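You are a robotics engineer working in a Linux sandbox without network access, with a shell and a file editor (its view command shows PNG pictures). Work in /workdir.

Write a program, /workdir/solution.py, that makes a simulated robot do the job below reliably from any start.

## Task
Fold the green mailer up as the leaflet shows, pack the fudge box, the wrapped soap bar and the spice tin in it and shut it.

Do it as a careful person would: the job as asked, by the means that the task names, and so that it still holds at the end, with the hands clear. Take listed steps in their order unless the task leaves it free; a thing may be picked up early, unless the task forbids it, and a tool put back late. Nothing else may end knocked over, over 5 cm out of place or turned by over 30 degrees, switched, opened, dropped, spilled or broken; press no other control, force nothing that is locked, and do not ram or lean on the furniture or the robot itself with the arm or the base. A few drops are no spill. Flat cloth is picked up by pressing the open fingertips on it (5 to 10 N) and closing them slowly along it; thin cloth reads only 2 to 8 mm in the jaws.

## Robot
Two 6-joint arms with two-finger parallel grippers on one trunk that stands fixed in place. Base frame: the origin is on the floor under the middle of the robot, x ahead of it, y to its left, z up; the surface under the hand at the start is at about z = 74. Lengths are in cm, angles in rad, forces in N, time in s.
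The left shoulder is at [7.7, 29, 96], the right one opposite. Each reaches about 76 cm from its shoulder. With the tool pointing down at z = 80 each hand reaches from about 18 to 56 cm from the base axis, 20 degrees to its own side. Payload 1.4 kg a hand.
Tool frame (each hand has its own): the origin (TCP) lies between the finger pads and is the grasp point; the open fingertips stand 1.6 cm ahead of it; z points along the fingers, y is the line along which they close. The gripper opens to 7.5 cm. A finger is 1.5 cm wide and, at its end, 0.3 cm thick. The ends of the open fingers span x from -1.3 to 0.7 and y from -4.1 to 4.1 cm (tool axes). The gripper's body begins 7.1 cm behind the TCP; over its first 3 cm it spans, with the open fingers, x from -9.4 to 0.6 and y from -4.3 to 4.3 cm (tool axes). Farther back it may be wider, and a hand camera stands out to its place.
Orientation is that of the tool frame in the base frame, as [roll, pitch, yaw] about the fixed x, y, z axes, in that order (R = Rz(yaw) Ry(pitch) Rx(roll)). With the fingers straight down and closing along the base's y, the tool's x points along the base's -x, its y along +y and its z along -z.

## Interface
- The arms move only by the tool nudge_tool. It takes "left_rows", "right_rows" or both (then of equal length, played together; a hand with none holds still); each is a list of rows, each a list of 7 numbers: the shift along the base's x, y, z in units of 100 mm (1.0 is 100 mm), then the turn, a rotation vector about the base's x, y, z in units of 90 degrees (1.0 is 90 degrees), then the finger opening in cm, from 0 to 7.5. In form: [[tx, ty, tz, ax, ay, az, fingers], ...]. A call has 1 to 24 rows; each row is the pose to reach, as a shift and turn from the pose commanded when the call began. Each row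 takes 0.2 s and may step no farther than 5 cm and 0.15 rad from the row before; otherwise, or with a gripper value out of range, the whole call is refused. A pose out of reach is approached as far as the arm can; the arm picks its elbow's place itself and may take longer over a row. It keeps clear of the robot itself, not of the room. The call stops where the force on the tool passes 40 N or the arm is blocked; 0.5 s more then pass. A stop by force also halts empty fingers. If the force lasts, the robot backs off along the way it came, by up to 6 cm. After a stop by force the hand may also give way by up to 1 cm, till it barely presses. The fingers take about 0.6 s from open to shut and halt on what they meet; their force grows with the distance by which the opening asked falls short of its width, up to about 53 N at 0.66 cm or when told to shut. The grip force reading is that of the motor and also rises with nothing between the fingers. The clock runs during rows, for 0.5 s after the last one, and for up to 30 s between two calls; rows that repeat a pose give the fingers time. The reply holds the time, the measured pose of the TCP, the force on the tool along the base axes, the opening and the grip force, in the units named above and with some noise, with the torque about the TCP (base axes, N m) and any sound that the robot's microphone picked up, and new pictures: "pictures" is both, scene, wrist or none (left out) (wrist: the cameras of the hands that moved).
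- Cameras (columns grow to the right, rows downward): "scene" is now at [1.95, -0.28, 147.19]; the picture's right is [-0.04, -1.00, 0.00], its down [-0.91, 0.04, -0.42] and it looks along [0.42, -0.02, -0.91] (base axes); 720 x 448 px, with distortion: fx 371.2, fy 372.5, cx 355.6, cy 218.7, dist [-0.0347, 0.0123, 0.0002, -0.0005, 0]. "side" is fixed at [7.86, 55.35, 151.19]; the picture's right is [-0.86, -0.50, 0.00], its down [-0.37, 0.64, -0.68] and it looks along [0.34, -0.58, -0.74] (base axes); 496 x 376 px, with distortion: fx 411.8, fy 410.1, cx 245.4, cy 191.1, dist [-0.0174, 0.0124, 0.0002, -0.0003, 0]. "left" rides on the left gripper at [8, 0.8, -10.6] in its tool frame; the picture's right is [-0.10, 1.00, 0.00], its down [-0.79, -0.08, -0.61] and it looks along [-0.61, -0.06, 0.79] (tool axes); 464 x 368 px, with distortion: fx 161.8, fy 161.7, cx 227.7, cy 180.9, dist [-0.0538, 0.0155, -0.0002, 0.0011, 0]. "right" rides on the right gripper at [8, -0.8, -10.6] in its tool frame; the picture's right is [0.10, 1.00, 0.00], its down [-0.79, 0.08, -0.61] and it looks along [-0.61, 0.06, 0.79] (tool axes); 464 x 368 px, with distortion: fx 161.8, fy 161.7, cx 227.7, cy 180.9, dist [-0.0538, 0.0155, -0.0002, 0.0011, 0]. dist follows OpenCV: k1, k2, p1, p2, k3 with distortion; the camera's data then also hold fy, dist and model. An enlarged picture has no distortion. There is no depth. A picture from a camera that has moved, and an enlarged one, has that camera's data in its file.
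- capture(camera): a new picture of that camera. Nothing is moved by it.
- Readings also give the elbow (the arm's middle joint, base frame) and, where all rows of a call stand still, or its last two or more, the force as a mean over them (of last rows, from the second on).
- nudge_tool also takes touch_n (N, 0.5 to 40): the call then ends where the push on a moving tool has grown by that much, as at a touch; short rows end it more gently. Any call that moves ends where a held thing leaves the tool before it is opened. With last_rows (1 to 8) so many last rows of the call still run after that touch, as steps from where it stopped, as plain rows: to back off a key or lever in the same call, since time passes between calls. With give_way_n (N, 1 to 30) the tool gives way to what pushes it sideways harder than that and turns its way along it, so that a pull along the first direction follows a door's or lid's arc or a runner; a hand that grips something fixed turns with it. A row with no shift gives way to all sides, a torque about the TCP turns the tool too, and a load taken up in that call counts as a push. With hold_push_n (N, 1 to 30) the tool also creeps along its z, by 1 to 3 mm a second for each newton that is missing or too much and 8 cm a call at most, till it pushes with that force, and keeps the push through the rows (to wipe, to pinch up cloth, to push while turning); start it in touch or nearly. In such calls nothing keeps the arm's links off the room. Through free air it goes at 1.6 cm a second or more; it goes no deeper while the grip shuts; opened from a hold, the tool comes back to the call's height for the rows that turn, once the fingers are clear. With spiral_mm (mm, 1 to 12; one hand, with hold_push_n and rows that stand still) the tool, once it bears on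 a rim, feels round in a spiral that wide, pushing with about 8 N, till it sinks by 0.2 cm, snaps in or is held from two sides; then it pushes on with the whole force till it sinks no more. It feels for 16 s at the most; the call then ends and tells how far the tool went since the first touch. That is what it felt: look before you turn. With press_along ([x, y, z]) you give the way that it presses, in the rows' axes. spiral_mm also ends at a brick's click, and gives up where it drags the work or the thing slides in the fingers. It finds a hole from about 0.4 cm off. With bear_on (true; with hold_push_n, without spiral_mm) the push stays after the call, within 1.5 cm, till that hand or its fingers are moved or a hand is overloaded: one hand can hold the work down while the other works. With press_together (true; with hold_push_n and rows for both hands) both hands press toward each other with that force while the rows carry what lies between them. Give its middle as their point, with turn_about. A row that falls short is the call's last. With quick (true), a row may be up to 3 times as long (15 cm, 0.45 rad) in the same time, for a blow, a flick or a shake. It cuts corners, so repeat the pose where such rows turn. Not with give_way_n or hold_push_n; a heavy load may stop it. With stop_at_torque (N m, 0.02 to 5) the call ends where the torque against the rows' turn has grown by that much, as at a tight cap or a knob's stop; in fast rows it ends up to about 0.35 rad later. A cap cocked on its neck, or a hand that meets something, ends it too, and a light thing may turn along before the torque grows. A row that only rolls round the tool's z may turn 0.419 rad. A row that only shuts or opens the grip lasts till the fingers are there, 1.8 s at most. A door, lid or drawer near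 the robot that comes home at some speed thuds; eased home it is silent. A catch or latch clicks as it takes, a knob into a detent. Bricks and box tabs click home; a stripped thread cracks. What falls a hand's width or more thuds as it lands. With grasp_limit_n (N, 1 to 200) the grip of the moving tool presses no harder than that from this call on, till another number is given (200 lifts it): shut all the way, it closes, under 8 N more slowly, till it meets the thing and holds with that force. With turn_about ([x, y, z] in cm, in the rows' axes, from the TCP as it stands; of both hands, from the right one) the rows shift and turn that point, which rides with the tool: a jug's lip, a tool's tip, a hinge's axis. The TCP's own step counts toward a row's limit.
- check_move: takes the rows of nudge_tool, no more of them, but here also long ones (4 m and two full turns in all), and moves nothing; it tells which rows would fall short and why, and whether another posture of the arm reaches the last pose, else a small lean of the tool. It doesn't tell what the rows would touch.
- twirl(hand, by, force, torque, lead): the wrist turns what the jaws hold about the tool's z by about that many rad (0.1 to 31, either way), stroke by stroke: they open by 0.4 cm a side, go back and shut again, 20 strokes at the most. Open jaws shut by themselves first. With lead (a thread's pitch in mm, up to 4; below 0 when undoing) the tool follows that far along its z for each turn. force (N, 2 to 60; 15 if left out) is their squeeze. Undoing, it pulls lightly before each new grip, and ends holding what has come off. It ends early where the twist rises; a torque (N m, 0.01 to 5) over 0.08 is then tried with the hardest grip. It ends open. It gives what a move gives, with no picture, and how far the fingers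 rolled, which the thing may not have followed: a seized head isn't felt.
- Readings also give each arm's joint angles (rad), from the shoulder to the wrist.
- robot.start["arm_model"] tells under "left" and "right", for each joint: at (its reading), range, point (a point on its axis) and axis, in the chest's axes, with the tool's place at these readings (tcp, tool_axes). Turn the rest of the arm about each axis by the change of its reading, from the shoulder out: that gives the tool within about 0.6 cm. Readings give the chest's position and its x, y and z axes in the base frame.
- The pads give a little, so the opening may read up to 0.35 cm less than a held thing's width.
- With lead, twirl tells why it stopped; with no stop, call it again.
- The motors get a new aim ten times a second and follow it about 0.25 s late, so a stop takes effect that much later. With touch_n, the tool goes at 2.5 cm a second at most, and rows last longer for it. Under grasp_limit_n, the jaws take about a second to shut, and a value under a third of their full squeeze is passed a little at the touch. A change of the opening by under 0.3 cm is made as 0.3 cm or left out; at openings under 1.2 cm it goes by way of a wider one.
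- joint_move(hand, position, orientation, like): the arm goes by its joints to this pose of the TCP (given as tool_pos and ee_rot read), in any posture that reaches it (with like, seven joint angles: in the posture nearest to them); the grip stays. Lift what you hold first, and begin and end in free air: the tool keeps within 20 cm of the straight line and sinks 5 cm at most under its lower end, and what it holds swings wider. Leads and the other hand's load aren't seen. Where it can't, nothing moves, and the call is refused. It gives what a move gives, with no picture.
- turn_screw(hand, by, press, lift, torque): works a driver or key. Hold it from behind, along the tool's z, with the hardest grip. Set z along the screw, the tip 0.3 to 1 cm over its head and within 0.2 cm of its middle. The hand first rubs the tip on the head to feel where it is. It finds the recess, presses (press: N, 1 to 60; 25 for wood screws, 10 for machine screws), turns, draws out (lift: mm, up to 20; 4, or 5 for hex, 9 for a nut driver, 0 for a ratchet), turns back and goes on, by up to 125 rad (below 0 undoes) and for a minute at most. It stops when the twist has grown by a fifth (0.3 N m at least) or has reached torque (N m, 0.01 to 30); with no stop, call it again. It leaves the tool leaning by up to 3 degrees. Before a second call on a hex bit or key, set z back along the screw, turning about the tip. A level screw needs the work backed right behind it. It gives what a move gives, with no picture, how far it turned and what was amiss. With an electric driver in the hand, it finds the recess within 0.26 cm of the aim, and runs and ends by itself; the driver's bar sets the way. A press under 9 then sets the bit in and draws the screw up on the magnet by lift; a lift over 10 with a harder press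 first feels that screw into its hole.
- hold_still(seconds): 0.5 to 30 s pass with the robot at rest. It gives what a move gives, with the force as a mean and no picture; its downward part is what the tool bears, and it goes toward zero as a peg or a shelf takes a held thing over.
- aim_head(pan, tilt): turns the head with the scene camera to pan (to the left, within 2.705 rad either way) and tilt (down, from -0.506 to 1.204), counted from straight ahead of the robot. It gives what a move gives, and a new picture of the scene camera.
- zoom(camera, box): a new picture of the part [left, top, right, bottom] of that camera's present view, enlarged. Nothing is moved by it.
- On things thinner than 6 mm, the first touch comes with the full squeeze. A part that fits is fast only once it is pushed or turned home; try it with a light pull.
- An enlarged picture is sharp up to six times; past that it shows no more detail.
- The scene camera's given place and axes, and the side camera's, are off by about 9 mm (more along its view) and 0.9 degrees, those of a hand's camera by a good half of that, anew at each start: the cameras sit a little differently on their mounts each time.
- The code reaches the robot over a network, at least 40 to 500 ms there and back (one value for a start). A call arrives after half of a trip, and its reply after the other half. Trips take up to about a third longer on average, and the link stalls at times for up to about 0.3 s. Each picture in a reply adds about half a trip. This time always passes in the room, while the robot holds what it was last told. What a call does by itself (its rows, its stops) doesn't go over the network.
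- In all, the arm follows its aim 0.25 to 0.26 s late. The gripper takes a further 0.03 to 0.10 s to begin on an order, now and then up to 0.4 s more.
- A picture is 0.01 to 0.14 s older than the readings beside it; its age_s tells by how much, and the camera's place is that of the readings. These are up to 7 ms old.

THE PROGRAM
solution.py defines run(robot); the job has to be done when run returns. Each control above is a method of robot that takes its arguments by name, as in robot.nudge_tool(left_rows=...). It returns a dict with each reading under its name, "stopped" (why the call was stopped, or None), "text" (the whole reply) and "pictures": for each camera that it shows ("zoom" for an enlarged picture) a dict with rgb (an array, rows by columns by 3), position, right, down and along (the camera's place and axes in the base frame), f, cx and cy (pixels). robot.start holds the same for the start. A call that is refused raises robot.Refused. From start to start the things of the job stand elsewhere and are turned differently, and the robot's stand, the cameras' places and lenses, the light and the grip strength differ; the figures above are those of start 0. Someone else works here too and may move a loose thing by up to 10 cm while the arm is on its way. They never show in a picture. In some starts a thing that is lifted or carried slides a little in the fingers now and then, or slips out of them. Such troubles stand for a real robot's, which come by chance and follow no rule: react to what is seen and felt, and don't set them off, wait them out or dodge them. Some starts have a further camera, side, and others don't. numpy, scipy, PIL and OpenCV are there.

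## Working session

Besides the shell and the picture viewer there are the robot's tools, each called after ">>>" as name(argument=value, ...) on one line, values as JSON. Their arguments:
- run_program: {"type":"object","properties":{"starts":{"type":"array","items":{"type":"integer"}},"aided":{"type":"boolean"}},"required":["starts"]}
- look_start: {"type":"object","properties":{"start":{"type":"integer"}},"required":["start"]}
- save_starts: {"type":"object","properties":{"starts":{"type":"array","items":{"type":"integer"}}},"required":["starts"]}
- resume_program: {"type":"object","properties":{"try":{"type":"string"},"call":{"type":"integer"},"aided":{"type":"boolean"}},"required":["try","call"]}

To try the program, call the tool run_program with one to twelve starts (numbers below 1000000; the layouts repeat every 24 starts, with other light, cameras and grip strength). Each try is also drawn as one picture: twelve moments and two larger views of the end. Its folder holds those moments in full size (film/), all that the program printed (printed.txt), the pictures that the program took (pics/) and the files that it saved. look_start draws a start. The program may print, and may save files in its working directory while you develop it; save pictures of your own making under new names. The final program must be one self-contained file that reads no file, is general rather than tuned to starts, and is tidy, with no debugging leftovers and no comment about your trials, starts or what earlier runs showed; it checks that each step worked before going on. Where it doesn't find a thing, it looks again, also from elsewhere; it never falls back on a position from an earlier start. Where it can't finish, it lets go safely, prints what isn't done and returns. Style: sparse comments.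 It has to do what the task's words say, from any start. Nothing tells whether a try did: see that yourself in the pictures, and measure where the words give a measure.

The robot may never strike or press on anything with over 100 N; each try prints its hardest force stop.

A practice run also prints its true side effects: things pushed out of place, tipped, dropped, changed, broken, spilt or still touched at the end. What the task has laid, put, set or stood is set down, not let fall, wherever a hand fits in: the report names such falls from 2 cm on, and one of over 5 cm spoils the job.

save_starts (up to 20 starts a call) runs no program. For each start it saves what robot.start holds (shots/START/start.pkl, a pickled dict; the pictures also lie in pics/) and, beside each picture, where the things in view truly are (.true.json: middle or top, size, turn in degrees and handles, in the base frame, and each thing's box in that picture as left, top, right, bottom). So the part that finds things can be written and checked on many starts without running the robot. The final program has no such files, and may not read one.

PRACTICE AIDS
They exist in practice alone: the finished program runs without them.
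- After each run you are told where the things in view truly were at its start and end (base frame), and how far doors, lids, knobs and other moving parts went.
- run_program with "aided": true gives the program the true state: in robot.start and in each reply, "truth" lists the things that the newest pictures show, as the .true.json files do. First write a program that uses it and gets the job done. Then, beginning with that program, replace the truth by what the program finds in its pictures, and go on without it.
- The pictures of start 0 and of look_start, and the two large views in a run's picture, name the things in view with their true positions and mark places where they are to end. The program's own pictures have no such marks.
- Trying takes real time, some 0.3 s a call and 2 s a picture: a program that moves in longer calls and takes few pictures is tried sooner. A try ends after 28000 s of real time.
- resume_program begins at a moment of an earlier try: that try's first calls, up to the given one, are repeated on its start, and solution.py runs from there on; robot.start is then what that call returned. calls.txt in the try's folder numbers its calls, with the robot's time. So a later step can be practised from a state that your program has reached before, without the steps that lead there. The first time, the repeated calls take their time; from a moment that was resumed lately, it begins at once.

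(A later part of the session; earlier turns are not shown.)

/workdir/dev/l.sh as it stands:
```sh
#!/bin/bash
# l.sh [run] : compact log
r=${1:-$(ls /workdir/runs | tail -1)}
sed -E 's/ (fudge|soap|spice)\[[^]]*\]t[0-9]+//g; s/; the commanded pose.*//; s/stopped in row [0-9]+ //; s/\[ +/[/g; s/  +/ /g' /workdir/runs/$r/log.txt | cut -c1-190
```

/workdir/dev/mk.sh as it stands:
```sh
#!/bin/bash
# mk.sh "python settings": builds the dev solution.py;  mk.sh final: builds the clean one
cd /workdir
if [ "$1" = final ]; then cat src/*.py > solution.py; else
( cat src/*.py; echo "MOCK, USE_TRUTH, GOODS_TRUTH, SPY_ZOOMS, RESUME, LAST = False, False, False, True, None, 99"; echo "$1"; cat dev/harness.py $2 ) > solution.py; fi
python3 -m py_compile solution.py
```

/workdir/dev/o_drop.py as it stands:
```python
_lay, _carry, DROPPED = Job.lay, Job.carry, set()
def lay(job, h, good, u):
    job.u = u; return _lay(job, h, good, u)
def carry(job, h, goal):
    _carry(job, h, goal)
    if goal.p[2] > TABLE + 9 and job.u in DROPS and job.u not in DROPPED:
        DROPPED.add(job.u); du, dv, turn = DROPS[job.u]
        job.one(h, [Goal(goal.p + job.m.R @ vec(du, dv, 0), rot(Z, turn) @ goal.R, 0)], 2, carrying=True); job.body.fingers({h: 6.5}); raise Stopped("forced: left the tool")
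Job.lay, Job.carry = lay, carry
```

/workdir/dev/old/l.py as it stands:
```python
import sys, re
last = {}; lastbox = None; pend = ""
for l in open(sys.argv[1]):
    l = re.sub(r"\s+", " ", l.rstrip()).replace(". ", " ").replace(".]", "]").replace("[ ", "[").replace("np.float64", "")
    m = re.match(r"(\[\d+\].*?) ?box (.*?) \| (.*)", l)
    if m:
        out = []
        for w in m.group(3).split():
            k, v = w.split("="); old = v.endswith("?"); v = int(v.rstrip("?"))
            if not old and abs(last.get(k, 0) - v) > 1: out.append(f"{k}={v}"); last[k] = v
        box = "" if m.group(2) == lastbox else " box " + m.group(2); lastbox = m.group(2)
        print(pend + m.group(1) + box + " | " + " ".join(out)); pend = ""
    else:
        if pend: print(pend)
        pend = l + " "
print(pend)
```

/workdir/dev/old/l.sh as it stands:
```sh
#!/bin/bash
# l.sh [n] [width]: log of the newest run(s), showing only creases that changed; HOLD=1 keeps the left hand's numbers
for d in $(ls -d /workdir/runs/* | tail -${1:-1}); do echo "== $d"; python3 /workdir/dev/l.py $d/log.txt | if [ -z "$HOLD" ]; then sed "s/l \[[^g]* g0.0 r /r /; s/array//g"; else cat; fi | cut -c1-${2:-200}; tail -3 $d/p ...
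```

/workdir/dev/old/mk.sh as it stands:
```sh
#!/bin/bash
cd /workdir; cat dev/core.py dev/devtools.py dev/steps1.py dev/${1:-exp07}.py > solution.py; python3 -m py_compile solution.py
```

```bash
cd /workdir; ls -l --time-style=full-iso runs/122_start333 | cut -c30-100 | head -20; dev/l.sh 122_start333 | grep -vE "^ \[[0-9]+\] [lr]\[.*g7.5 \| $|filling|d\[.*\| $" | sed -E 's/left right front=8. back=8.//' | cut -c1-130; grep -E "^ \[.*(fudge|soap|spice)\[" runs/122_start333/log.txt | sed -E 's/\[ +/[/g; s/  +/ /g; s/ d\[[^]]*\]//' | cut -c1-100 | tail -42
```

```text
800 1970-01-01 00:00:00.000000000 +0000 calls.txt
423 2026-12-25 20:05:21.572124094 +0000 ck14.pkl
424 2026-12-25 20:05:47.680610428 +0000 ck14_393.pkl
424 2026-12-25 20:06:21.589800282 +0000 ck14_410.pkl
424 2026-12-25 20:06:52.955980196 +0000 ck14_425.pkl
474 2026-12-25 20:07:42.921605125 +0000 ck15.pkl
231 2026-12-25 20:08:37.323312526 +0000 ck15_465.pkl
231 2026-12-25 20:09:29.099504039 +0000 ck15_479.pkl
204 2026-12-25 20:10:51.490298369 +0000 ck15_494.pkl
204 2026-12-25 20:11:48.226662470 +0000 ck15_510.pkl
250 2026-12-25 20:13:32.107120121 +0000 ck16.pkl
989 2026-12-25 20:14:42.805109318 +0000 ck16_550.pkl
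016 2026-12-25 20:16:07.720352284 +0000 ck16_563.pkl
096 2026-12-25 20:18:50.569245219 +0000 film
196 1970-01-01 00:00:00.000000000 +0000 film.png
704 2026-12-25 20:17:37.871733596 +0000 log.txt
096 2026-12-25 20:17:37.230168827 +0000 pics
546 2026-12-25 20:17:37.871733596 +0000 printed.txt
214 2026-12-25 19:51:54.165222632 +0000 solution.py
== 14 pack ('block', 5.4) call 376 t 885
GOODS 3 tin[44.7 28.1] s0.80 e0.1,0 block[38.4 -40. ] s0.76 e0.1,-0 block[48.6 -35.7] s0.70 e0.2,-1
 [380] r[37.8 -0.1 7.6] d[0.1 0. 0.1] g7.5 | box(40.9,-1.5,-3) front=90 back=89 RO=90 RT=81 RI=98 RFE=90 RBE=90
 [386] r[37.9 -0.1 3.2] d[0. 0.2 0. ] g4.5 |
 >>[387] (right hand): the held thing left the tool
 [387] r[22.8 -1.4 2.9] d[0. 0. 0.] g3.3 | LI=86
PRINT pack was stopped: (right hand): the held thing left the tool
 [389] r[21.9 -4. 10.3] d[-0.3 0.1 0. ] g5.3 | LT=93
 [390] | LO=90 LFE=90 LW=-3
LOOK[393] (41.0,-1.5,-4) s0.72 
== 14 pack ('block', 5.4) call 393 t 921
GOODS 3 tin[44.7 28.1] s0.81 e0.1,0 block[38.7 -29.6] s0.70 e0.1,0 block[48.6 -35.7] s0.69 e0.2,-0
 [402] r[27.3 -1. 3. ] d[0.1 0.2 0.3] g4.5 |
 [403] r[18.5 -3.1 2.8] d[-0. 0.5 0.5] g4.5 |
 [404] r[3.5 -1.3 9.3] d[0. 0.2 0.4] g4.5 |
 [405] r[0.4 -1.8 9. ] d[-0.2 0.2 0.8] g4.5 |
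 [406] r[0.2 -1.6 9.3] d[0. 0.1 0.5] g6.5 |
PRINT pack was stopped: forced: left the tool
LOOK[410] (41.0,-1.5,-4) s0.74 
== 14 pack ('block', 5.4) call 410 t 958
 [418] r[0.5 -1.7 10. ] d[-0.2 0.2 0.6] g4.9 |
 [420] r[25.4 0.6 3.7] d[-0.3 0.1 0.4] g4.9 |
 [421] r[25.4 0.5 1. ] d[-0.2 0.1 0.1] g4.9 |
LOOK[425] (40.8,-1.5,-3) s0.73 
== 14 pack ('block', 5.4) call 425 t 996
GOODS 3 tin[44.7 28.1] s0.80 e0.1,0 block[39.9 -26.2] s0.72 e0.0,1 block[48.6 -35.7] s0.71 e0.2,-1
 [435] r[25.3 0.6 3.1] d[-0. 0.2 0.1] g4.5 |
 [436] r[18.8 -3. 2.9] d[-0.3 0.3 0.4] g4.5 |
 [437] r[3.3 -1.4 9.5] d[0.2 0.3 0.3] g4.5 |
 [439] r[3.9 -1.6 9.3] d[-0.4 0.5 0.5] g4.5 |
 slide -0.2
 [441] r[5.6 -0.8 1.4] d[-0.4 0.4 0.1] g4.5 |
 [443] r[5.1 -0.4 1.3] d[0.2 -0.1 0.1] g4.5 |
LOOK[447] (40.8,-1.5,-3) s0.73 
== 15 pack ('block', -5.4) call 447 t 1045
GOODS 2 tin[44.7 28.2] s0.80 e0.1,0 block[48.6 -35.7] s0.70 e0.2,-1
 [457] r[33.1 9.4 3. ] d[-0. 0.3 0.2] g4.5 |
 [458] r[18.5 -3. 2.9] d[-0. 0.3 0.3] g4.5 |
 [459] r[-3.5 -1.5 9.5] d[-0. 0.4 0.3] g4.5 | LBE=90
 [460] r[-0. -1.4 9.2] d[-0.3 0.3 0.6] g4.5 |
 [461] r[0.1 -1.3 9.2] d[-0.4 0.3 0.6] g6.5 |
PRINT pack was stopped: forced: left the tool
LOOK[465] (40.8,-1.5,-3) s0.74 
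== 15 pack ('block', -5.4) call 465 t 1087
 >>[473] (right hand): the held thing left the tool
 [473] r[-0.5 -1.2 9.7] d[0. 0. 0.] g3.1 |
PRINT pack was stopped: (right hand): the held thing left the tool
LOOK[479] (40.8,-1.5,-3) s0.72 
== 15 pack ('block', -5.4) call 479 t 1119
 [487] l[1.1 -2.3 10. ] d[-0.5 -0. 0.6] g4.6 |
 [489] l[27.5 -12.7 3.8] d[0. 0.2 0.3] g4.6 |
 [490] l[27.3 -12.7 1.2] d[0.1 0.2 -0. ] g4.6 |
LOOK[494] (40.6,-1.4,-4) s0.77 
== 15 pack ('block', -5.4) call 494 t 1156
GOODS 2 tin[44.6 28.1] s0.80 e0.1,0 block[29.8 25.4] s0.75 e0.0,0
 >>[504] (left hand): the held thing left the tool
PRINT pack was stopped: (left hand): the held thing left the tool
LOOK[510] (40.6,-1.4,-4) s0.78 
== 15 pack ('block', -5.4) call 510 t 1188
GOODS 2 tin[44.6 28.1] s0.81 e0.1,0 block[29.4 25.4] s0.74 e0.1,-0
 [519] l[26.6 -13.1 0.4] d[0.2 0.2 0.3] g4.5 |
 [520] l[26.4 -12.9 3.3] d[0.1 -0.3 -0.1] g4.5 |
 [521] l[18.7 -2.6 3.1] d[-0.2 -0. 0.1] g4.5 |
 [522] l[3.5 -1.2 9.5] d[0. 0.1 0.3] g4.5 |
 slide 0.3
 [526] l[5.3 -0.3 1.8] d[-0. 0.3 -0.3] g4.5 |
 [529] l[5.1 0.2 1.1] d[0.1 -0.3 0.3] g5.1 |
LOOK[532] (40.6,-1.4,-4) s0.82 
== 16 pack ('tin', 0) call 532 t 1236
GOODS 1 tin[44.7 28.1] s0.79 e0.1,0
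 [542] l[30.1 2.4 3.4] d[-0.1 -0.2 -0.2] g4.8 |
 [543] l[18.4 -2.3 3.2] d[-0. 0.3 0.1] g4.8 |
 [544] l[-0. -1.4 9.6] d[-0.1 0.2 0.2] g4.8 |
 [545] l[0.1 -2.8 8.9] d[-0.2 0. 0.9] g4.8 |
 [546] l[-0. -2.6 9.4] d[-0.1 -0.1 0.4] g6.5 |
PRINT pack was stopped: forced: left the tool
LOOK[550] (40.6,-1.4,-4) s0.82 
== 16 pack ('tin', 0) call 550 t 1274
 [556] r[-1.4 -1.9 1.8] d[1. -0.3 -0.3] g4.8 |
 [557] r[-1.2 -2. 10.3] d[-0.2 0.1 0.3] g4.8 | box(40.1,-1.4,-2)
 [558] r[24.7 -3.5 4.1] d[-0. 0.3 0.1] g4.8 |
 [559] r[24.8 -3.1 1.4] d[-0.2 0. -0.3] g4.8 |
LOOK[563] (40.1,-1.4,-2) s0.83 
== 16 pack ('tin', 0) call 563 t 1312
GOODS 1 tin[36.1 -27.1] s0.80 e0.1,0
 [572] r[25.8 -2.9 3.3] d[-0. -0.3 -0.1] g4.9 |
 [573] r[18.4 -2.3 3.2] d[-0.1 0.3 0.1] g4.9 |
 [574] r[-0. -1.3 9.7] d[-0.1 0.1 0.2] g4.9 |
 slide -0.1
 [578] r[-0.1 0.2 1.4] d[0. 0.1 0.1] g4.9 |
 [580] r[0.1 -1.2 9.5] d[-0.2 -0. 0.3] g5.7 |
LOOK[582] (40.0,-1.4,-2) s0.83 
PRINT until here
PRINT steps 14 14 14 14 15 15 15 15 15 16 16 16 t 1354
 [403] r[18.5 -3.1 2.8] g4.5 | fudge[18.6 -2.3 3.1]t1
 [404] r[3.5 -1.3 9.3] g4.5 | fudge[3.6 -0.6 9.6]t13
 [405] r[0.4 -1.8 9. ] g4.5 | fudge[0.2 -1.2 9.1]t13
 [406] r[0.2 -1.6 9.3] g6.5 | fudge[0.3 -1.1 1.3]t0
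 [418] r[0.5 -1.7 10. ] g4.9 | fudge[0.2 -1.3 9.9]t2
 [420] r[25.4 0.6 3.7] g4.9 | fudge[24.7 0.6 3.7]t2
 [421] r[25.4 0.5 1. ] g4.9 | fudge[24.7 0.5 1. ]t1
 [435] r[25.3 0.6 3.1] g4.5 | fudge[24.6 0.5 3.6]t0
 [436] r[18.8 -3. 2.9] g4.5 | fudge[18.8 -2.2 3.4]t1
 [437] r[3.3 -1.4 9.5] g4.5 | fudge[3.2 -0.9 9.8]t12
 [439] r[3.9 -1.6 9.3] g4.5 | fudge[3.9 -1. 9.6]t13
 [441] r[5.6 -0.8 1.4] g4.5 | fudge[5.5 -0.2 1.8]t12
 [443] r[5.1 -0.4 1.3] g4.5 | fudge[5. 0.3 1.7]t11
 [457] r[33.1 9.4 3. ] g4.5 | soap[33.6 9.5 3.7]t1
 [458] r[18.5 -3. 2.9] g4.5 | soap[18.6 -2.4 3.6]t1
 [459] r[-3.5 -1.5 9.5] g4.5 | LBE=90 soap[-3.3 -1.2 10.1]t11
 [460] r[-0. -1.4 9.2] g4.5 | soap[0.1 -1.1 9.8]t11
 [461] r[0.1 -1.3 9.2] g6.5 | soap[-0.8 -0.5 1.3]t0
 [473] r[-0.5 -1.2 9.7] g3.1 | soap[-0.5 -1.4 1.3]t0
 [487] l[1.1 -2.3 10. ] g4.6 | soap[-1. -1.5 9.8]t1
 [489] l[27.5 -12.7 3.8] g4.6 | soap[-26.3 -12.6 3.6]t1
 [490] l[27.3 -12.7 1.2] g4.6 | soap[-26.2 -12.6 1. ]t0
 [519] l[26.6 -13.1 0.4] g4.5 | soap[-26. -13.1 1. ]t0
 [520] l[26.4 -12.9 3.3] g4.5 | soap[-26. -12.9 3.9]t1
 [521] l[18.7 -2.6 3.1] g4.5 | soap[-18.8 -2.2 3.4]t4
 [522] l[3.5 -1.2 9.5] g4.5 | soap[-3.4 -0.9 9.7]t12
 [526] l[5.3 -0.3 1.8] g4.5 | soap[-5.2 0.1 1.9]t12
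 [529] l[5.1 0.2 1.1] g5.1 | soap[-5.1 0.5 1.3]t0
 [542] l[30.1 2.4 3.4] g4.8 | spice[-29.8 2.3 3.7]t0
 [543] l[18.4 -2.3 3.2] g4.8 | spice[-18.5 -2.4 3.5]t1
 [544] l[-0. -1.4 9.6] g4.8 | spice[-0.2 -1.6 9.9]t10
 [545] l[0.1 -2.8 8.9] g4.8 | spice[-0.3 -3. 9.2]t9
 [546] l[-0. -2.6 9.4] g6.5 | spice[-0.3 -2.8 1.3]t0
 [556] r[-1.4 -1.9 1.8] g4.8 | soap[-5.8 0.8 1.3]t0 spice[-1.2 -3.1 1.3]t0
 [557] r[-1.2 -2. 10.3] g4.8 | box(40.1,-1.4,-2) soap[-5.8 0.2 1.3]t0 spice[-0.8 -3.2 9.6]t1
 [558] r[24.7 -3.5 4.1] g4.8 | spice[25.8 -3. 3.6]t2
 [559] r[24.8 -3.1 1.4] g4.8 | spice[25.9 -2.8 1.1]t1
 [572] r[25.8 -2.9 3.3] g4.9 | spice[25.8 -2.9 3.6]t0
 [573] r[18.4 -2.3 3.2] g4.9 | spice[18.7 -2.2 3.5]t1
 [574] r[-0. -1.3 9.7] g4.9 | spice[0.2 -1.4 9.9]t10
 [578] r[-0.1 0.2 1.4] g4.9 | spice[0. -0.1 1.7]t10
 [580] r[0.1 -1.2 9.5] g5.7 | fudge[5.2 0.3 1.3]t0
```

```bash
cd /workdir; dev/mk.sh ""
```

```text
(no output)
```

>>> run_program(starts=[361,363,364,366,370,372,374,377,379,380,382,383], aided=true)

```text
start 361: the program ran to its end; ended at 1147 s after 497 calls; force stops 0; side effects: none; picture: runs/123_start361/film.png
truly, at the start (base frame, cm): green mailer middle [29.1, 11.4, 74.1], turned -101.0 degrees; fudge box middle [27.1, -30.4, 75.0], turned -68.0 degrees; green mailer inside top [29.5, 11.4, 74.3], turned -101.0 degrees; wrapped soap bar middle [39.3, -24.2, 75.0], turned -113.0 degrees; spice tin middle [33.0, 37.0, 75.0], turned -90.0 degrees; green mailer right inner wall middle [25.4, -7.8, 74.1], turned to 0.0 degrees (shut 90.0, open 0.0); green mailer right wall top middle [26.0, -4.6, 74.1], turned to 0.0 degrees (shut 90.0, open 0.0); green mailer right outer wall middle [26.7, -1.2, 74.1], turned to -0.0 degrees (shut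 90.0, open 0.0); green mailer back wall middle [37.6, 9.8, 74.1], turned to -0.0 degrees (shut 90.0, open 0.0); green mailer front wall middle [20.6, 13.0, 74.1], turned to 0.0 degrees (shut 90.0, open 0.0); green mailer left outer wall middle [31.5, 24.1, 74.1], turned to -0.0 degrees (shut 90.0, open 0.0); green mailer right back ear middle [35.3, -1.9, 74.1], turned to 0.0 degrees (shut 90.0, open 0.0); green mailer right front ear middle [18.4, 1.2, 74.1], turned to -0.0 degrees (shut 90.0, open 0.0); green mailer left back ear middle [39.7, 21.6, 74.1], turned to 0.0 degrees (shut 90.0, open 0.0); green mailer left front ear middle [22.9, 24.8, 74.1], turned to -0.0 degrees (shut 90.0, open 0.0); green mailer left wall top middle [32.1, 27.4, 74.1], turned to 0.0 degrees (shut 90.0, open 0.0)
truly, at the end (base frame, cm): green mailer middle [41.0, 0.0, 74.1], turned -90.0 degrees; fudge box middle [40.6, -5.3, 75.3], turned 3.0 degrees; green mailer inside top [41.4, 0.0, 74.3], turned -90.0 degrees; wrapped soap bar middle [40.8, 5.0, 75.3], turned -176.0 degrees; spice tin middle [40.9, 0.1, 75.3], turned 151.0 degrees; green mailer right wall top middle [41.1, -9.5, 80.2], turned to 90.6 degrees (shut 90.0, open 0.0); green mailer left wall top middle [40.9, 9.5, 80.3], turned to 85.9 degrees (shut 90.0, open 0.0); green mailer right front ear middle [37.9, -9.5, 77.1], turned to 89.5 degrees (shut 90.0, open 0.0); napkin middle [57.2, -48.3, 76.7], its own corners [[61.1, -48.1, 74.6], [65.0, -54.4, 76.5], [48.7, -61.2, 74.6], [49.4, -36.4, 78.4]], 36% lying open; green mailer left front ear middle [37.7, 9.5, 77.1], turned to 89.5 degrees (shut 90.0, open 0.0); green mailer right outer wall middle [41.1, -9.9, 77.2], turned to 89.6 degrees (shut 90.0, open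 0.0); linen basket middle [57.0, -50.5, 77.2], turned -90.0 degrees; green mailer left outer wall middle [40.9, 9.8, 77.2], turned to 89.6 degrees (shut 90.0, open 0.0); green mailer right inner wall middle [41.1, -9.1, 77.2], turned to 88.7 degrees (shut 90.0, open 0.0); green mailer right lid wing middle [41.1, -8.7, 77.8], turned to 89.0 degrees (shut 90.0, open 0.0); green mailer left inner wall middle [40.9, 9.1, 77.3], turned to 93.5 degrees (shut 90.0, open 0.0)
truly, parts that move: green mailer right inner wall turns from 90 (shut) to 0 (open) degrees: 0 at the start, 0 to 137.1 on the way, 88.7 at the end; green mailer right wall top turns from 90 (shut) to 0 (open) degrees: 0 at the start, -1.9 to 95 on the way, 90.6 at the end; green mailer right outer wall turns from 90 (shut) to 0 (open) degrees: -0 at the start, -3.8 to 98.4 on the way, 89.6 at the end; green mailer back wall turns from 90 (shut) to 0 (open) degrees: -0 at the start, -0 to 147.8 on the way, 91.2 at the end; green mailer front wall turns from 90 (shut) to 0 (open) degrees: 0 at the start, 0 to 160.8 on the way, 89.2 at the end; green mailer left outer wall turns from 90 (shut) to 0 (open) degrees: -0 at the start, -6.4 to 91.9 on the way, 89.6 at the end; green mailer right back ear turns from 90 (shut) to 0 (open) degrees: 0 at the start, -23.9 to 160.7 on the way, 89.5 at the end; green mailer right front ear turns from 90 (shut) to 0 (open) degrees: -0 at the start, -76.4 to 172 on the way, 89.5 at the end
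FINISHED
steps 1 2 3 4 5 6 7 8 9 11 12 13 14 15 16 18 19 20 21 t 1147

start 363: the program ran to its end; ended at 1056 s after 530 calls; force stops 0; side effects: none; picture: runs/123_start363/film.png
truly, at the start (base frame, cm): green mailer middle [43.2, 7.7, 74.1], turned -143.0 degrees; fudge box middle [34.6, -30.1, 75.0], turned -93.0 degrees; green mailer inside top [43.5, 7.4, 74.3], turned -143.0 degrees; wrapped soap bar middle [48.0, -29.6, 75.0], turned -69.0 degrees; spice tin middle [43.6, 34.1, 75.0], turned -87.0 degrees; green mailer right front ear middle [28.5, 7.3, 74.1], turned to -0.0 degrees (shut 90.0, open 0.0); green mailer right inner wall middle [27.6, -4.2, 74.1], turned to 0.0 degrees (shut 90.0, open 0.0); green mailer right back ear middle [38.9, -6.4, 74.1], turned to 0.0 degrees (shut 90.0, open 0.0); green mailer right wall top middle [30.3, -2.2, 74.1], turned to 0.0 degrees (shut 90.0, open 0.0); green mailer right outer wall middle [33.0, -0.1, 74.1], turned to -0.0 degrees (shut 90.0, open 0.0); green mailer front wall middle [38.0, 14.6, 74.1], turned to 0.0 degrees (shut 90.0, open 0.0); green mailer right lid wing middle [45.0, -12.7, 74.1], turned to 0.0 degrees (shut 90.0, open 0.0); green mailer back wall middle [48.5, 0.7, 74.1], turned to -0.0 degrees (shut 90.0, open 0.0); green mailer lid middle [53.7, -6.1, 74.1], turned to -0.0 degrees (shut 90.0, open 0.0); green mailer left front ear middle [47.6, 21.7, 74.1], turned to -0.0 degrees (shut 90.0, open 0.0); green mailer tuck flap middle [58.6, -12.6, 74.1], turned to -0.0 degrees (shut 90.0, open 0.0)
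truly, at the end (base frame, cm): green mailer middle [42.2, 0.6, 74.1], turned -84.0 degrees; fudge box middle [42.4, -4.5, 75.3], turned -171.0 degrees; green mailer inside top [42.6, 0.6, 74.3], turned -84.0 degrees; wrapped soap bar middle [41.0, 5.7, 75.3], turned 11.0 degrees; spice tin middle [42.1, 0.4, 75.3], turned -168.0 degrees; green mailer left wall top middle [41.2, 10.0, 80.3], turned to 87.7 degrees (shut 90.0, open 0.0); green mailer left front ear middle [38.0, 9.7, 77.1], turned to 89.5 degrees (shut 90.0, open 0.0); green mailer left outer wall middle [41.2, 10.4, 77.2], turned to 89.6 degrees (shut 90.0, open 0.0); green mailer right wall top middle [43.2, -8.9, 80.2], turned to 90.5 degrees (shut 90.0, open 0.0); green mailer right front ear middle [40.0, -9.2, 77.1], turned to 89.5 degrees (shut 90.0, open 0.0); green mailer left inner wall middle [41.2, 9.7, 77.3], turned to 91.6 degrees (shut 90.0, open 0.0); green mailer left lid wing middle [41.3, 9.3, 77.8], turned to 89.0 degrees (shut 90.0, open 0.0); green mailer right outer wall middle [43.3, -9.2, 77.2], turned to 89.6 degrees (shut 90.0, open 0.0); green mailer left back ear middle [44.3, 10.4, 77.0], turned to 89.5 degrees (shut 90.0, open 0.0); green mailer right inner wall middle [43.2, -8.5, 77.2], turned to 88.8 degrees (shut 90.0, open 0.0); green mailer right lid wing middle [43.2, -8.1, 77.8], turned to 89.0 degrees (shut 90.0, open 0.0)
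truly, parts that move: green mailer right front ear turns from 90 (shut) to 0 (open) degrees: -0 at the start, -76.9 to 172 on the way, 89.5 at the end; green mailer right inner wall turns from 90 (shut) to 0 (open) degrees: 0 at the start, 0 to 135.6 on the way, 88.8 at the end; green mailer right back ear turns from 90 (shut) to 0 (open) degrees: 0 at the start, -23.4 to 157.2 on the way, 89.5 at the end; green mailer right wall top turns from 90 (shut) to 0 (open) degrees: 0 at the start, -1.8 to 95 on the way, 90.5 at the end; green mailer right outer wall turns from 90 (shut) to 0 (open) degrees: -0 at the start, -4.5 to 98 on the way, 89.6 at the end; green mailer front wall turns from 90 (shut) to 0 (open) degrees: 0 at the start, 0 to 160.9 on the way, 89.2 at the end; green mailer right lid wing turns from 90 (shut) to 0 (open) degrees: 0 at the start, -2.7 to 133.8 on the way, 89 at the end; green mailer back wall turns from 90 (shut) to 0 (open) degrees: -0 at the start, -0 to 147.6 on the way, 91.3 at the end
FINISHED
steps 1 2 3 4 5 6 7 8 9 11 12 13 14 15 16 18 19 20 21 t 1056

start 364: the program ran to its end; ended at 1268 s after 610 calls; force stops 1, the hardest at 40 N; side effects: none; picture: runs/123_start364/film.png
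truly, at the start (base frame, cm): green mailer middle [38.9, 12.4, 74.1], turned -144.0 degrees; fudge box middle [33.1, -26.4, 75.0], turned -95.0 degrees; green mailer inside top [39.2, 12.1, 74.3], turned -144.0 degrees; wrapped soap bar middle [44.7, -24.8, 75.0], turned -65.0 degrees; spice tin middle [40.7, 34.1, 75.0], turned -75.0 degrees; green mailer right lid wing middle [40.4, -8.0, 74.1], turned to 0.0 degrees (shut 90.0, open 0.0); green mailer right back ear middle [34.3, -1.6, 74.1], turned to 0.0 degrees (shut 90.0, open 0.0); green mailer right inner wall middle [23.1, 0.8, 74.1], turned to 0.0 degrees (shut 90.0, open 0.0); green mailer right wall top middle [25.8, 2.8, 74.1], turned to 0.0 degrees (shut 90.0, open 0.0); green mailer right outer wall middle [28.5, 4.8, 74.1], turned to -0.0 degrees (shut 90.0, open 0.0); green mailer right front ear middle [24.2, 12.2, 74.1], turned to -0.0 degrees (shut 90.0, open 0.0); green mailer lid middle [49.1, -1.4, 74.1], turned to -0.0 degrees (shut 90.0, open 0.0); green mailer front wall middle [33.8, 19.4, 74.1], turned to 0.0 degrees (shut 90.0, open 0.0); green mailer back wall middle [44.1, 5.4, 74.1], turned to -0.0 degrees (shut 90.0, open 0.0); green mailer tuck flap middle [54.0, -8.0, 74.1], turned to -0.0 degrees (shut 90.0, open 0.0); green mailer left front ear middle [43.5, 26.4, 74.1], turned to -0.0 degrees (shut 90.0, open 0.0)
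truly, at the end (base frame, cm): green mailer middle [41.2, -1.0, 74.1], turned -85.0 degrees; fudge box middle [41.4, -6.6, 75.3], turned -174.0 degrees; green mailer inside top [41.6, -1.0, 74.3], turned -85.0 degrees; wrapped soap bar middle [40.7, 3.8, 75.3], turned 10.0 degrees; spice tin middle [40.9, -1.3, 75.3], turned -150.0 degrees; green mailer right wall top middle [42.0, -10.5, 80.3], turned to 77.4 degrees (shut 90.0, open 0.0); green mailer right front ear middle [38.8, -10.7, 77.1], turned to 89.5 degrees (shut 90.0, open 0.0); green mailer left wall top middle [40.5, 8.5, 80.3], turned to 80.5 degrees (shut 90.0, open 0.0); green mailer right outer wall middle [42.1, -10.8, 77.2], turned to 89.7 degrees (shut 90.0, open 0.0); green mailer left front ear middle [37.3, 8.2, 77.1], turned to 89.5 degrees (shut 90.0, open 0.0); green mailer right inner wall middle [42.0, -10.1, 77.4], turned to 101.8 degrees (shut 90.0, open 0.0); green mailer right lid wing middle [42.0, -9.7, 77.8], turned to 89.0 degrees (shut 90.0, open 0.0); green mailer left outer wall middle [40.4, 8.8, 77.2], turned to 89.6 degrees (shut 90.0, open 0.0); green mailer left inner wall middle [40.5, 8.1, 77.4], turned to 98.7 degrees (shut 90.0, open 0.0); green mailer left lid wing middle [40.6, 7.7, 77.8], turned to 89.0 degrees (shut 90.0, open 0.0); green mailer right back ear middle [45.1, -10.2, 77.0], turned to 89.5 degrees (shut 90.0, open 0.0)
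truly, parts that move: green mailer right lid wing turns from 90 (shut) to 0 (open) degrees: 0 at the start, -2.5 to 143.4 on the way, 89 at the end; green mailer right back ear turns from 90 (shut) to 0 (open) degrees: 0 at the start, -23.9 to 156.3 on the way, 89.5 at the end; green mailer right inner wall turns from 90 (shut) to 0 (open) degrees: 0 at the start, 0 to 135.7 on the way, 101.8 at the end; green mailer right wall top turns from 90 (shut) to 0 (open) degrees: 0 at the start, -1.5 to 82.3 on the way, 77.4 at the end; green mailer right outer wall turns from 90 (shut) to 0 (open) degrees: -0 at the start, -7.3 to 99.1 on the way, 89.7 at the end; green mailer right front ear turns from 90 (shut) to 0 (open) degrees: -0 at the start, -72.1 to 172 on the way, 89.5 at the end; green mailer lid turns from 90 (shut) to 0 (open) degrees: -0 at the start, -2.5 to 91.2 on the way, 91.2 at the end; green mailer front wall turns from 90 (shut) to 0 (open) degrees: 0 at the start, 0 to 159.8 on the way, 89.2 at the end
fold_back was stopped: stopped in row 8 (left hand): the force on the tool passed its limit at 40 N (the readings are from after the stop); the commanded pose i
FINISHED
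steps 1 2 3 4 5 5 6 7 8 9 11 12 13 14 15 16 18 19 20 21 t 1268

start 366: the program ran to its end; ended at 1029 s after 507 calls; force stops 0; side effects: none; picture: runs/123_start366/film.png
truly, at the start (base frame, cm): green mailer middle [27.9, -6.5, 74.1], turned -70.0 degrees; fudge box middle [28.9, -39.7, 75.0], turned -67.0 degrees; green mailer inside top [28.3, -6.4, 74.3], turned -70.0 degrees; wrapped soap bar middle [40.1, -34.1, 75.0], turned -69.0 degrees; spice tin middle [32.5, 27.0, 75.0], turned -100.0 degrees; green mailer left outer wall middle [23.5, 5.6, 74.1], turned to -0.0 degrees (shut 90.0, open 0.0); green mailer left back ear middle [31.8, 7.7, 74.1], turned to 0.0 degrees (shut 90.0, open 0.0); green mailer left wall top middle [22.3, 8.8, 74.1], turned to 0.0 degrees (shut 90.0, open 0.0); green mailer left inner wall middle [21.1, 11.9, 74.1], turned to 0.0 degrees (shut 90.0, open 0.0); green mailer left front ear middle [15.7, 1.8, 74.1], turned to -0.0 degrees (shut 90.0, open 0.0); green mailer back wall middle [36.1, -3.5, 74.1], turned to -0.0 degrees (shut 90.0, open 0.0); green mailer front wall middle [19.8, -9.5, 74.1], turned to 0.0 degrees (shut 90.0, open 0.0); green mailer left lid wing middle [40.4, 9.8, 74.1], turned to 0.0 degrees (shut 90.0, open 0.0); green mailer right inner wall middle [34.8, -24.9, 74.1], turned to 0.0 degrees (shut 90.0, open 0.0); green mailer lid middle [44.1, -0.5, 74.1], turned to -0.0 degrees (shut 90.0, open 0.0); green mailer right wall top middle [33.6, -21.8, 74.1], turned to 0.0 degrees (shut 90.0, open 0.0)
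truly, at the end (base frame, cm): green mailer middle [41.3, -0.3, 74.1], turned -88.0 degrees; fudge box middle [41.3, -5.7, 75.3], turned 3.0 degrees; green mailer inside top [41.7, -0.2, 74.3], turned -88.0 degrees; wrapped soap bar middle [40.9, 4.5, 75.3], turned 6.0 degrees; spice tin middle [41.4, -0.6, 75.3], turned 170.0 degrees; green mailer right wall top middle [41.6, -9.8, 80.3], turned to 78.6 degrees (shut 90.0, open 0.0); green mailer left wall top middle [41.0, 9.3, 80.3], turned to 89.6 degrees (shut 90.0, open 0.0); green mailer right front ear middle [38.4, -9.9, 77.1], turned to 89.5 degrees (shut 90.0, open 0.0); green mailer left front ear middle [37.8, 9.1, 77.1], turned to 89.5 degrees (shut 90.0, open 0.0); green mailer left outer wall middle [41.0, 9.6, 77.2], turned to 89.5 degrees (shut 90.0, open 0.0); green mailer right outer wall middle [41.6, -10.1, 77.2], turned to 89.7 degrees (shut 90.0, open 0.0); green mailer right inner wall middle [41.6, -9.4, 77.4], turned to 100.6 degrees (shut 90.0, open 0.0); green mailer right lid wing middle [41.6, -9.0, 77.9], turned to 89.0 degrees (shut 90.0, open 0.0); green mailer left lid wing middle [41.0, 8.5, 77.9], turned to 89.0 degrees (shut 90.0, open 0.0); green mailer left inner wall middle [41.0, 8.9, 77.3], turned to 89.7 degrees (shut 90.0, open 0.0); green mailer left back ear middle [44.1, 9.3, 77.0], turned to 89.5 degrees (shut 90.0, open 0.0)
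truly, parts that move: green mailer left outer wall turns from 90 (shut) to 0 (open) degrees: -0 at the start, -6.9 to 92 on the way, 89.5 at the end; green mailer left back ear turns from 90 (shut) to 0 (open) degrees: 0 at the start, -23 to 163.1 on the way, 89.5 at the end; green mailer left wall top turns from 90 (shut) to 0 (open) degrees: 0 at the start, -1.8 to 91.1 on the way, 89.6 at the end; green mailer left inner wall turns from 90 (shut) to 0 (open) degrees: 0 at the start, 0 to 133.3 on the way, 89.7 at the end; green mailer left front ear turns from 90 (shut) to 0 (open) degrees: -0 at the start, -77.7 to 172 on the way, 89.5 at the end; green mailer back wall turns from 90 (shut) to 0 (open) degrees: -0 at the start, -0 to 147.5 on the way, 91.3 at the end; green mailer front wall turns from 90 (shut) to 0 (open) degrees: 0 at the start, 0 to 161.1 on the way, 89.1 at the end; green mailer left lid wing turns from 90 (shut) to 0 (open) degrees: 0 at the start, -3 to 145.5 on the way, 89 at the end
FINISHED
steps 1 2 3 4 5 6 7 8 9 11 12 13 14 15 16 18 19 20 21 t 1029

start 370: the program ran to its end; ended at 1080 s after 498 calls; force stops 0; side effects: none; picture: runs/123_start370/film.png
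truly, at the start (base frame, cm): green mailer middle [35.8, 1.8, 74.1], turned -62.0 degrees; fudge box middle [32.9, -40.1, 75.0], turned -110.0 degrees; green mailer inside top [36.1, 2.0, 74.3], turned -62.0 degrees; wrapped soap bar middle [44.3, -35.9, 75.0], turned -74.0 degrees; spice tin middle [38.5, 26.8, 75.0], turned -77.0 degrees; green mailer left front ear middle [22.6, 8.3, 74.1], turned to -0.0 degrees (shut 90.0, open 0.0); green mailer front wall middle [28.2, -2.3, 74.1], turned to 0.0 degrees (shut 90.0, open 0.0); green mailer left outer wall middle [29.7, 13.1, 74.1], turned to -0.0 degrees (shut 90.0, open 0.0); green mailer left wall top middle [28.0, 16.1, 74.1], turned to 0.0 degrees (shut 90.0, open 0.0); green mailer left inner wall middle [26.5, 19.0, 74.1], turned to 0.0 degrees (shut 90.0, open 0.0); green mailer left back ear middle [37.6, 16.4, 74.1], turned to 0.0 degrees (shut 90.0, open 0.0); green mailer right inner wall middle [45.1, -15.5, 74.1], turned to 0.0 degrees (shut 90.0, open 0.0); green mailer right front ear middle [34.0, -12.8, 74.1], turned to -0.0 degrees (shut 90.0, open 0.0); green mailer back wall middle [43.5, 5.9, 74.1], turned to -0.0 degrees (shut 90.0, open 0.0); green mailer right wall top middle [43.6, -12.5, 74.1], turned to 0.0 degrees (shut 90.0, open 0.0); green mailer right outer wall middle [41.9, -9.6, 74.1], turned to -0.0 degrees (shut 90.0, open 0.0)
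truly, at the end (base frame, cm): green mailer middle [42.4, -0.6, 74.1], turned -87.0 degrees; fudge box middle [43.0, -5.8, 75.3], turned 3.0 degrees; green mailer inside top [42.8, -0.6, 74.3], turned -87.0 degrees; wrapped soap bar middle [42.1, 4.4, 75.3], turned 4.0 degrees; spice tin middle [42.3, -0.8, 75.3], turned -160.0 degrees; green mailer right wall top middle [42.8, -10.1, 80.3], turned to 90.2 degrees (shut 90.0, open 0.0); green mailer right front ear middle [39.7, -10.3, 77.1], turned to 89.5 degrees (shut 90.0, open 0.0); green mailer left wall top middle [41.9, 8.9, 80.3], turned to 80.1 degrees (shut 90.0, open 0.0); green mailer right outer wall middle [42.9, -10.5, 77.2], turned to 89.5 degrees (shut 90.0, open 0.0); green mailer left front ear middle [38.7, 8.7, 77.1], turned to 89.5 degrees (shut 90.0, open 0.0); green mailer right inner wall middle [42.8, -9.7, 77.2], turned to 89.2 degrees (shut 90.0, open 0.0); green mailer right lid wing middle [42.9, -9.3, 77.8], turned to 89.0 degrees (shut 90.0, open 0.0); green mailer left outer wall middle [41.9, 9.2, 77.2], turned to 89.6 degrees (shut 90.0, open 0.0); green mailer left inner wall middle [42.0, 8.5, 77.4], turned to 99.2 degrees (shut 90.0, open 0.0); green mailer left lid wing middle [42.0, 8.1, 77.8], turned to 89.0 degrees (shut 90.0, open 0.0); green mailer right back ear middle [45.9, -10.0, 77.0], turned to 89.5 degrees (shut 90.0, open 0.0)
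truly, parts that move: green mailer left front ear turns from 90 (shut) to 0 (open) degrees: -0 at the start, -76.7 to 172 on the way, 89.5 at the end; green mailer front wall turns from 90 (shut) to 0 (open) degrees: 0 at the start, 0 to 160.8 on the way, 89.2 at the end; green mailer left outer wall turns from 90 (shut) to 0 (open) degrees: -0 at the start, -6.6 to 92.5 on the way, 89.6 at the end; green mailer left wall top turns from 90 (shut) to 0 (open) degrees: 0 at the start, -2 to 82 on the way, 80.1 at the end; green mailer left inner wall turns from 90 (shut) to 0 (open) degrees: 0 at the start, 0 to 134.6 on the way, 99.2 at the end; green mailer left back ear turns from 90 (shut) to 0 (open) degrees: 0 at the start, -22.3 to 161.2 on the way, 89.5 at the end; green mailer right inner wall turns from 90 (shut) to 0 (open) degrees: 0 at the start, 0 to 135.5 on the way, 89.2 at the end; green mailer right front ear turns from 90 (shut) to 0 (open) degrees: -0 at the start, -76.7 to 172 on the way, 89.5 at the end
FINISHED
steps 1 2 3 4 5 6 7 8 9 11 12 13 14 15 16 18 19 20 21 t 1080

start 372: the program ran to its end; ended at 255 s after 141 calls; force stops 0; side effects: none; picture: runs/123_start372/film.png
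truly, at the start (base frame, cm): green mailer middle [45.7, 5.0, 74.1], turned -121.0 degrees; fudge box middle [42.2, -35.3, 75.0], turned -61.0 degrees; green mailer inside top [46.1, 4.8, 74.3], turned -121.0 degrees; wrapped soap bar middle [52.0, -30.9, 75.0], turned -90.0 degrees; spice tin middle [47.5, 29.2, 75.0], turned -87.0 degrees; green mailer front wall middle [38.3, 9.5, 74.1], turned to 0.0 degrees (shut 90.0, open 0.0); green mailer right front ear middle [32.2, -0.9, 74.1], turned to -0.0 degrees (shut 90.0, open 0.0); green mailer left front ear middle [44.6, 19.7, 74.1], turned to -0.0 degrees (shut 90.0, open 0.0); green mailer right outer wall middle [39.1, -6.0, 74.1], turned to -0.0 degrees (shut 90.0, open 0.0); green mailer right wall top middle [37.4, -9.0, 74.1], turned to 0.0 degrees (shut 90.0, open 0.0); green mailer left outer wall middle [52.4, 16.1, 74.1], turned to -0.0 degrees (shut 90.0, open 0.0); green mailer right inner wall middle [35.7, -11.8, 74.1], turned to 0.0 degrees (shut 90.0, open 0.0); green mailer left wall top middle [54.1, 19.0, 74.1], turned to 0.0 degrees (shut 90.0, open 0.0); green mailer back wall middle [53.2, 0.5, 74.1], turned to -0.0 degrees (shut 90.0, open 0.0); green mailer right back ear middle [46.9, -9.7, 74.1], turned to 0.0 degrees (shut 90.0, open 0.0); green mailer left inner wall middle [55.8, 21.8, 74.1], turned to 0.0 degrees (shut 90.0, open 0.0)
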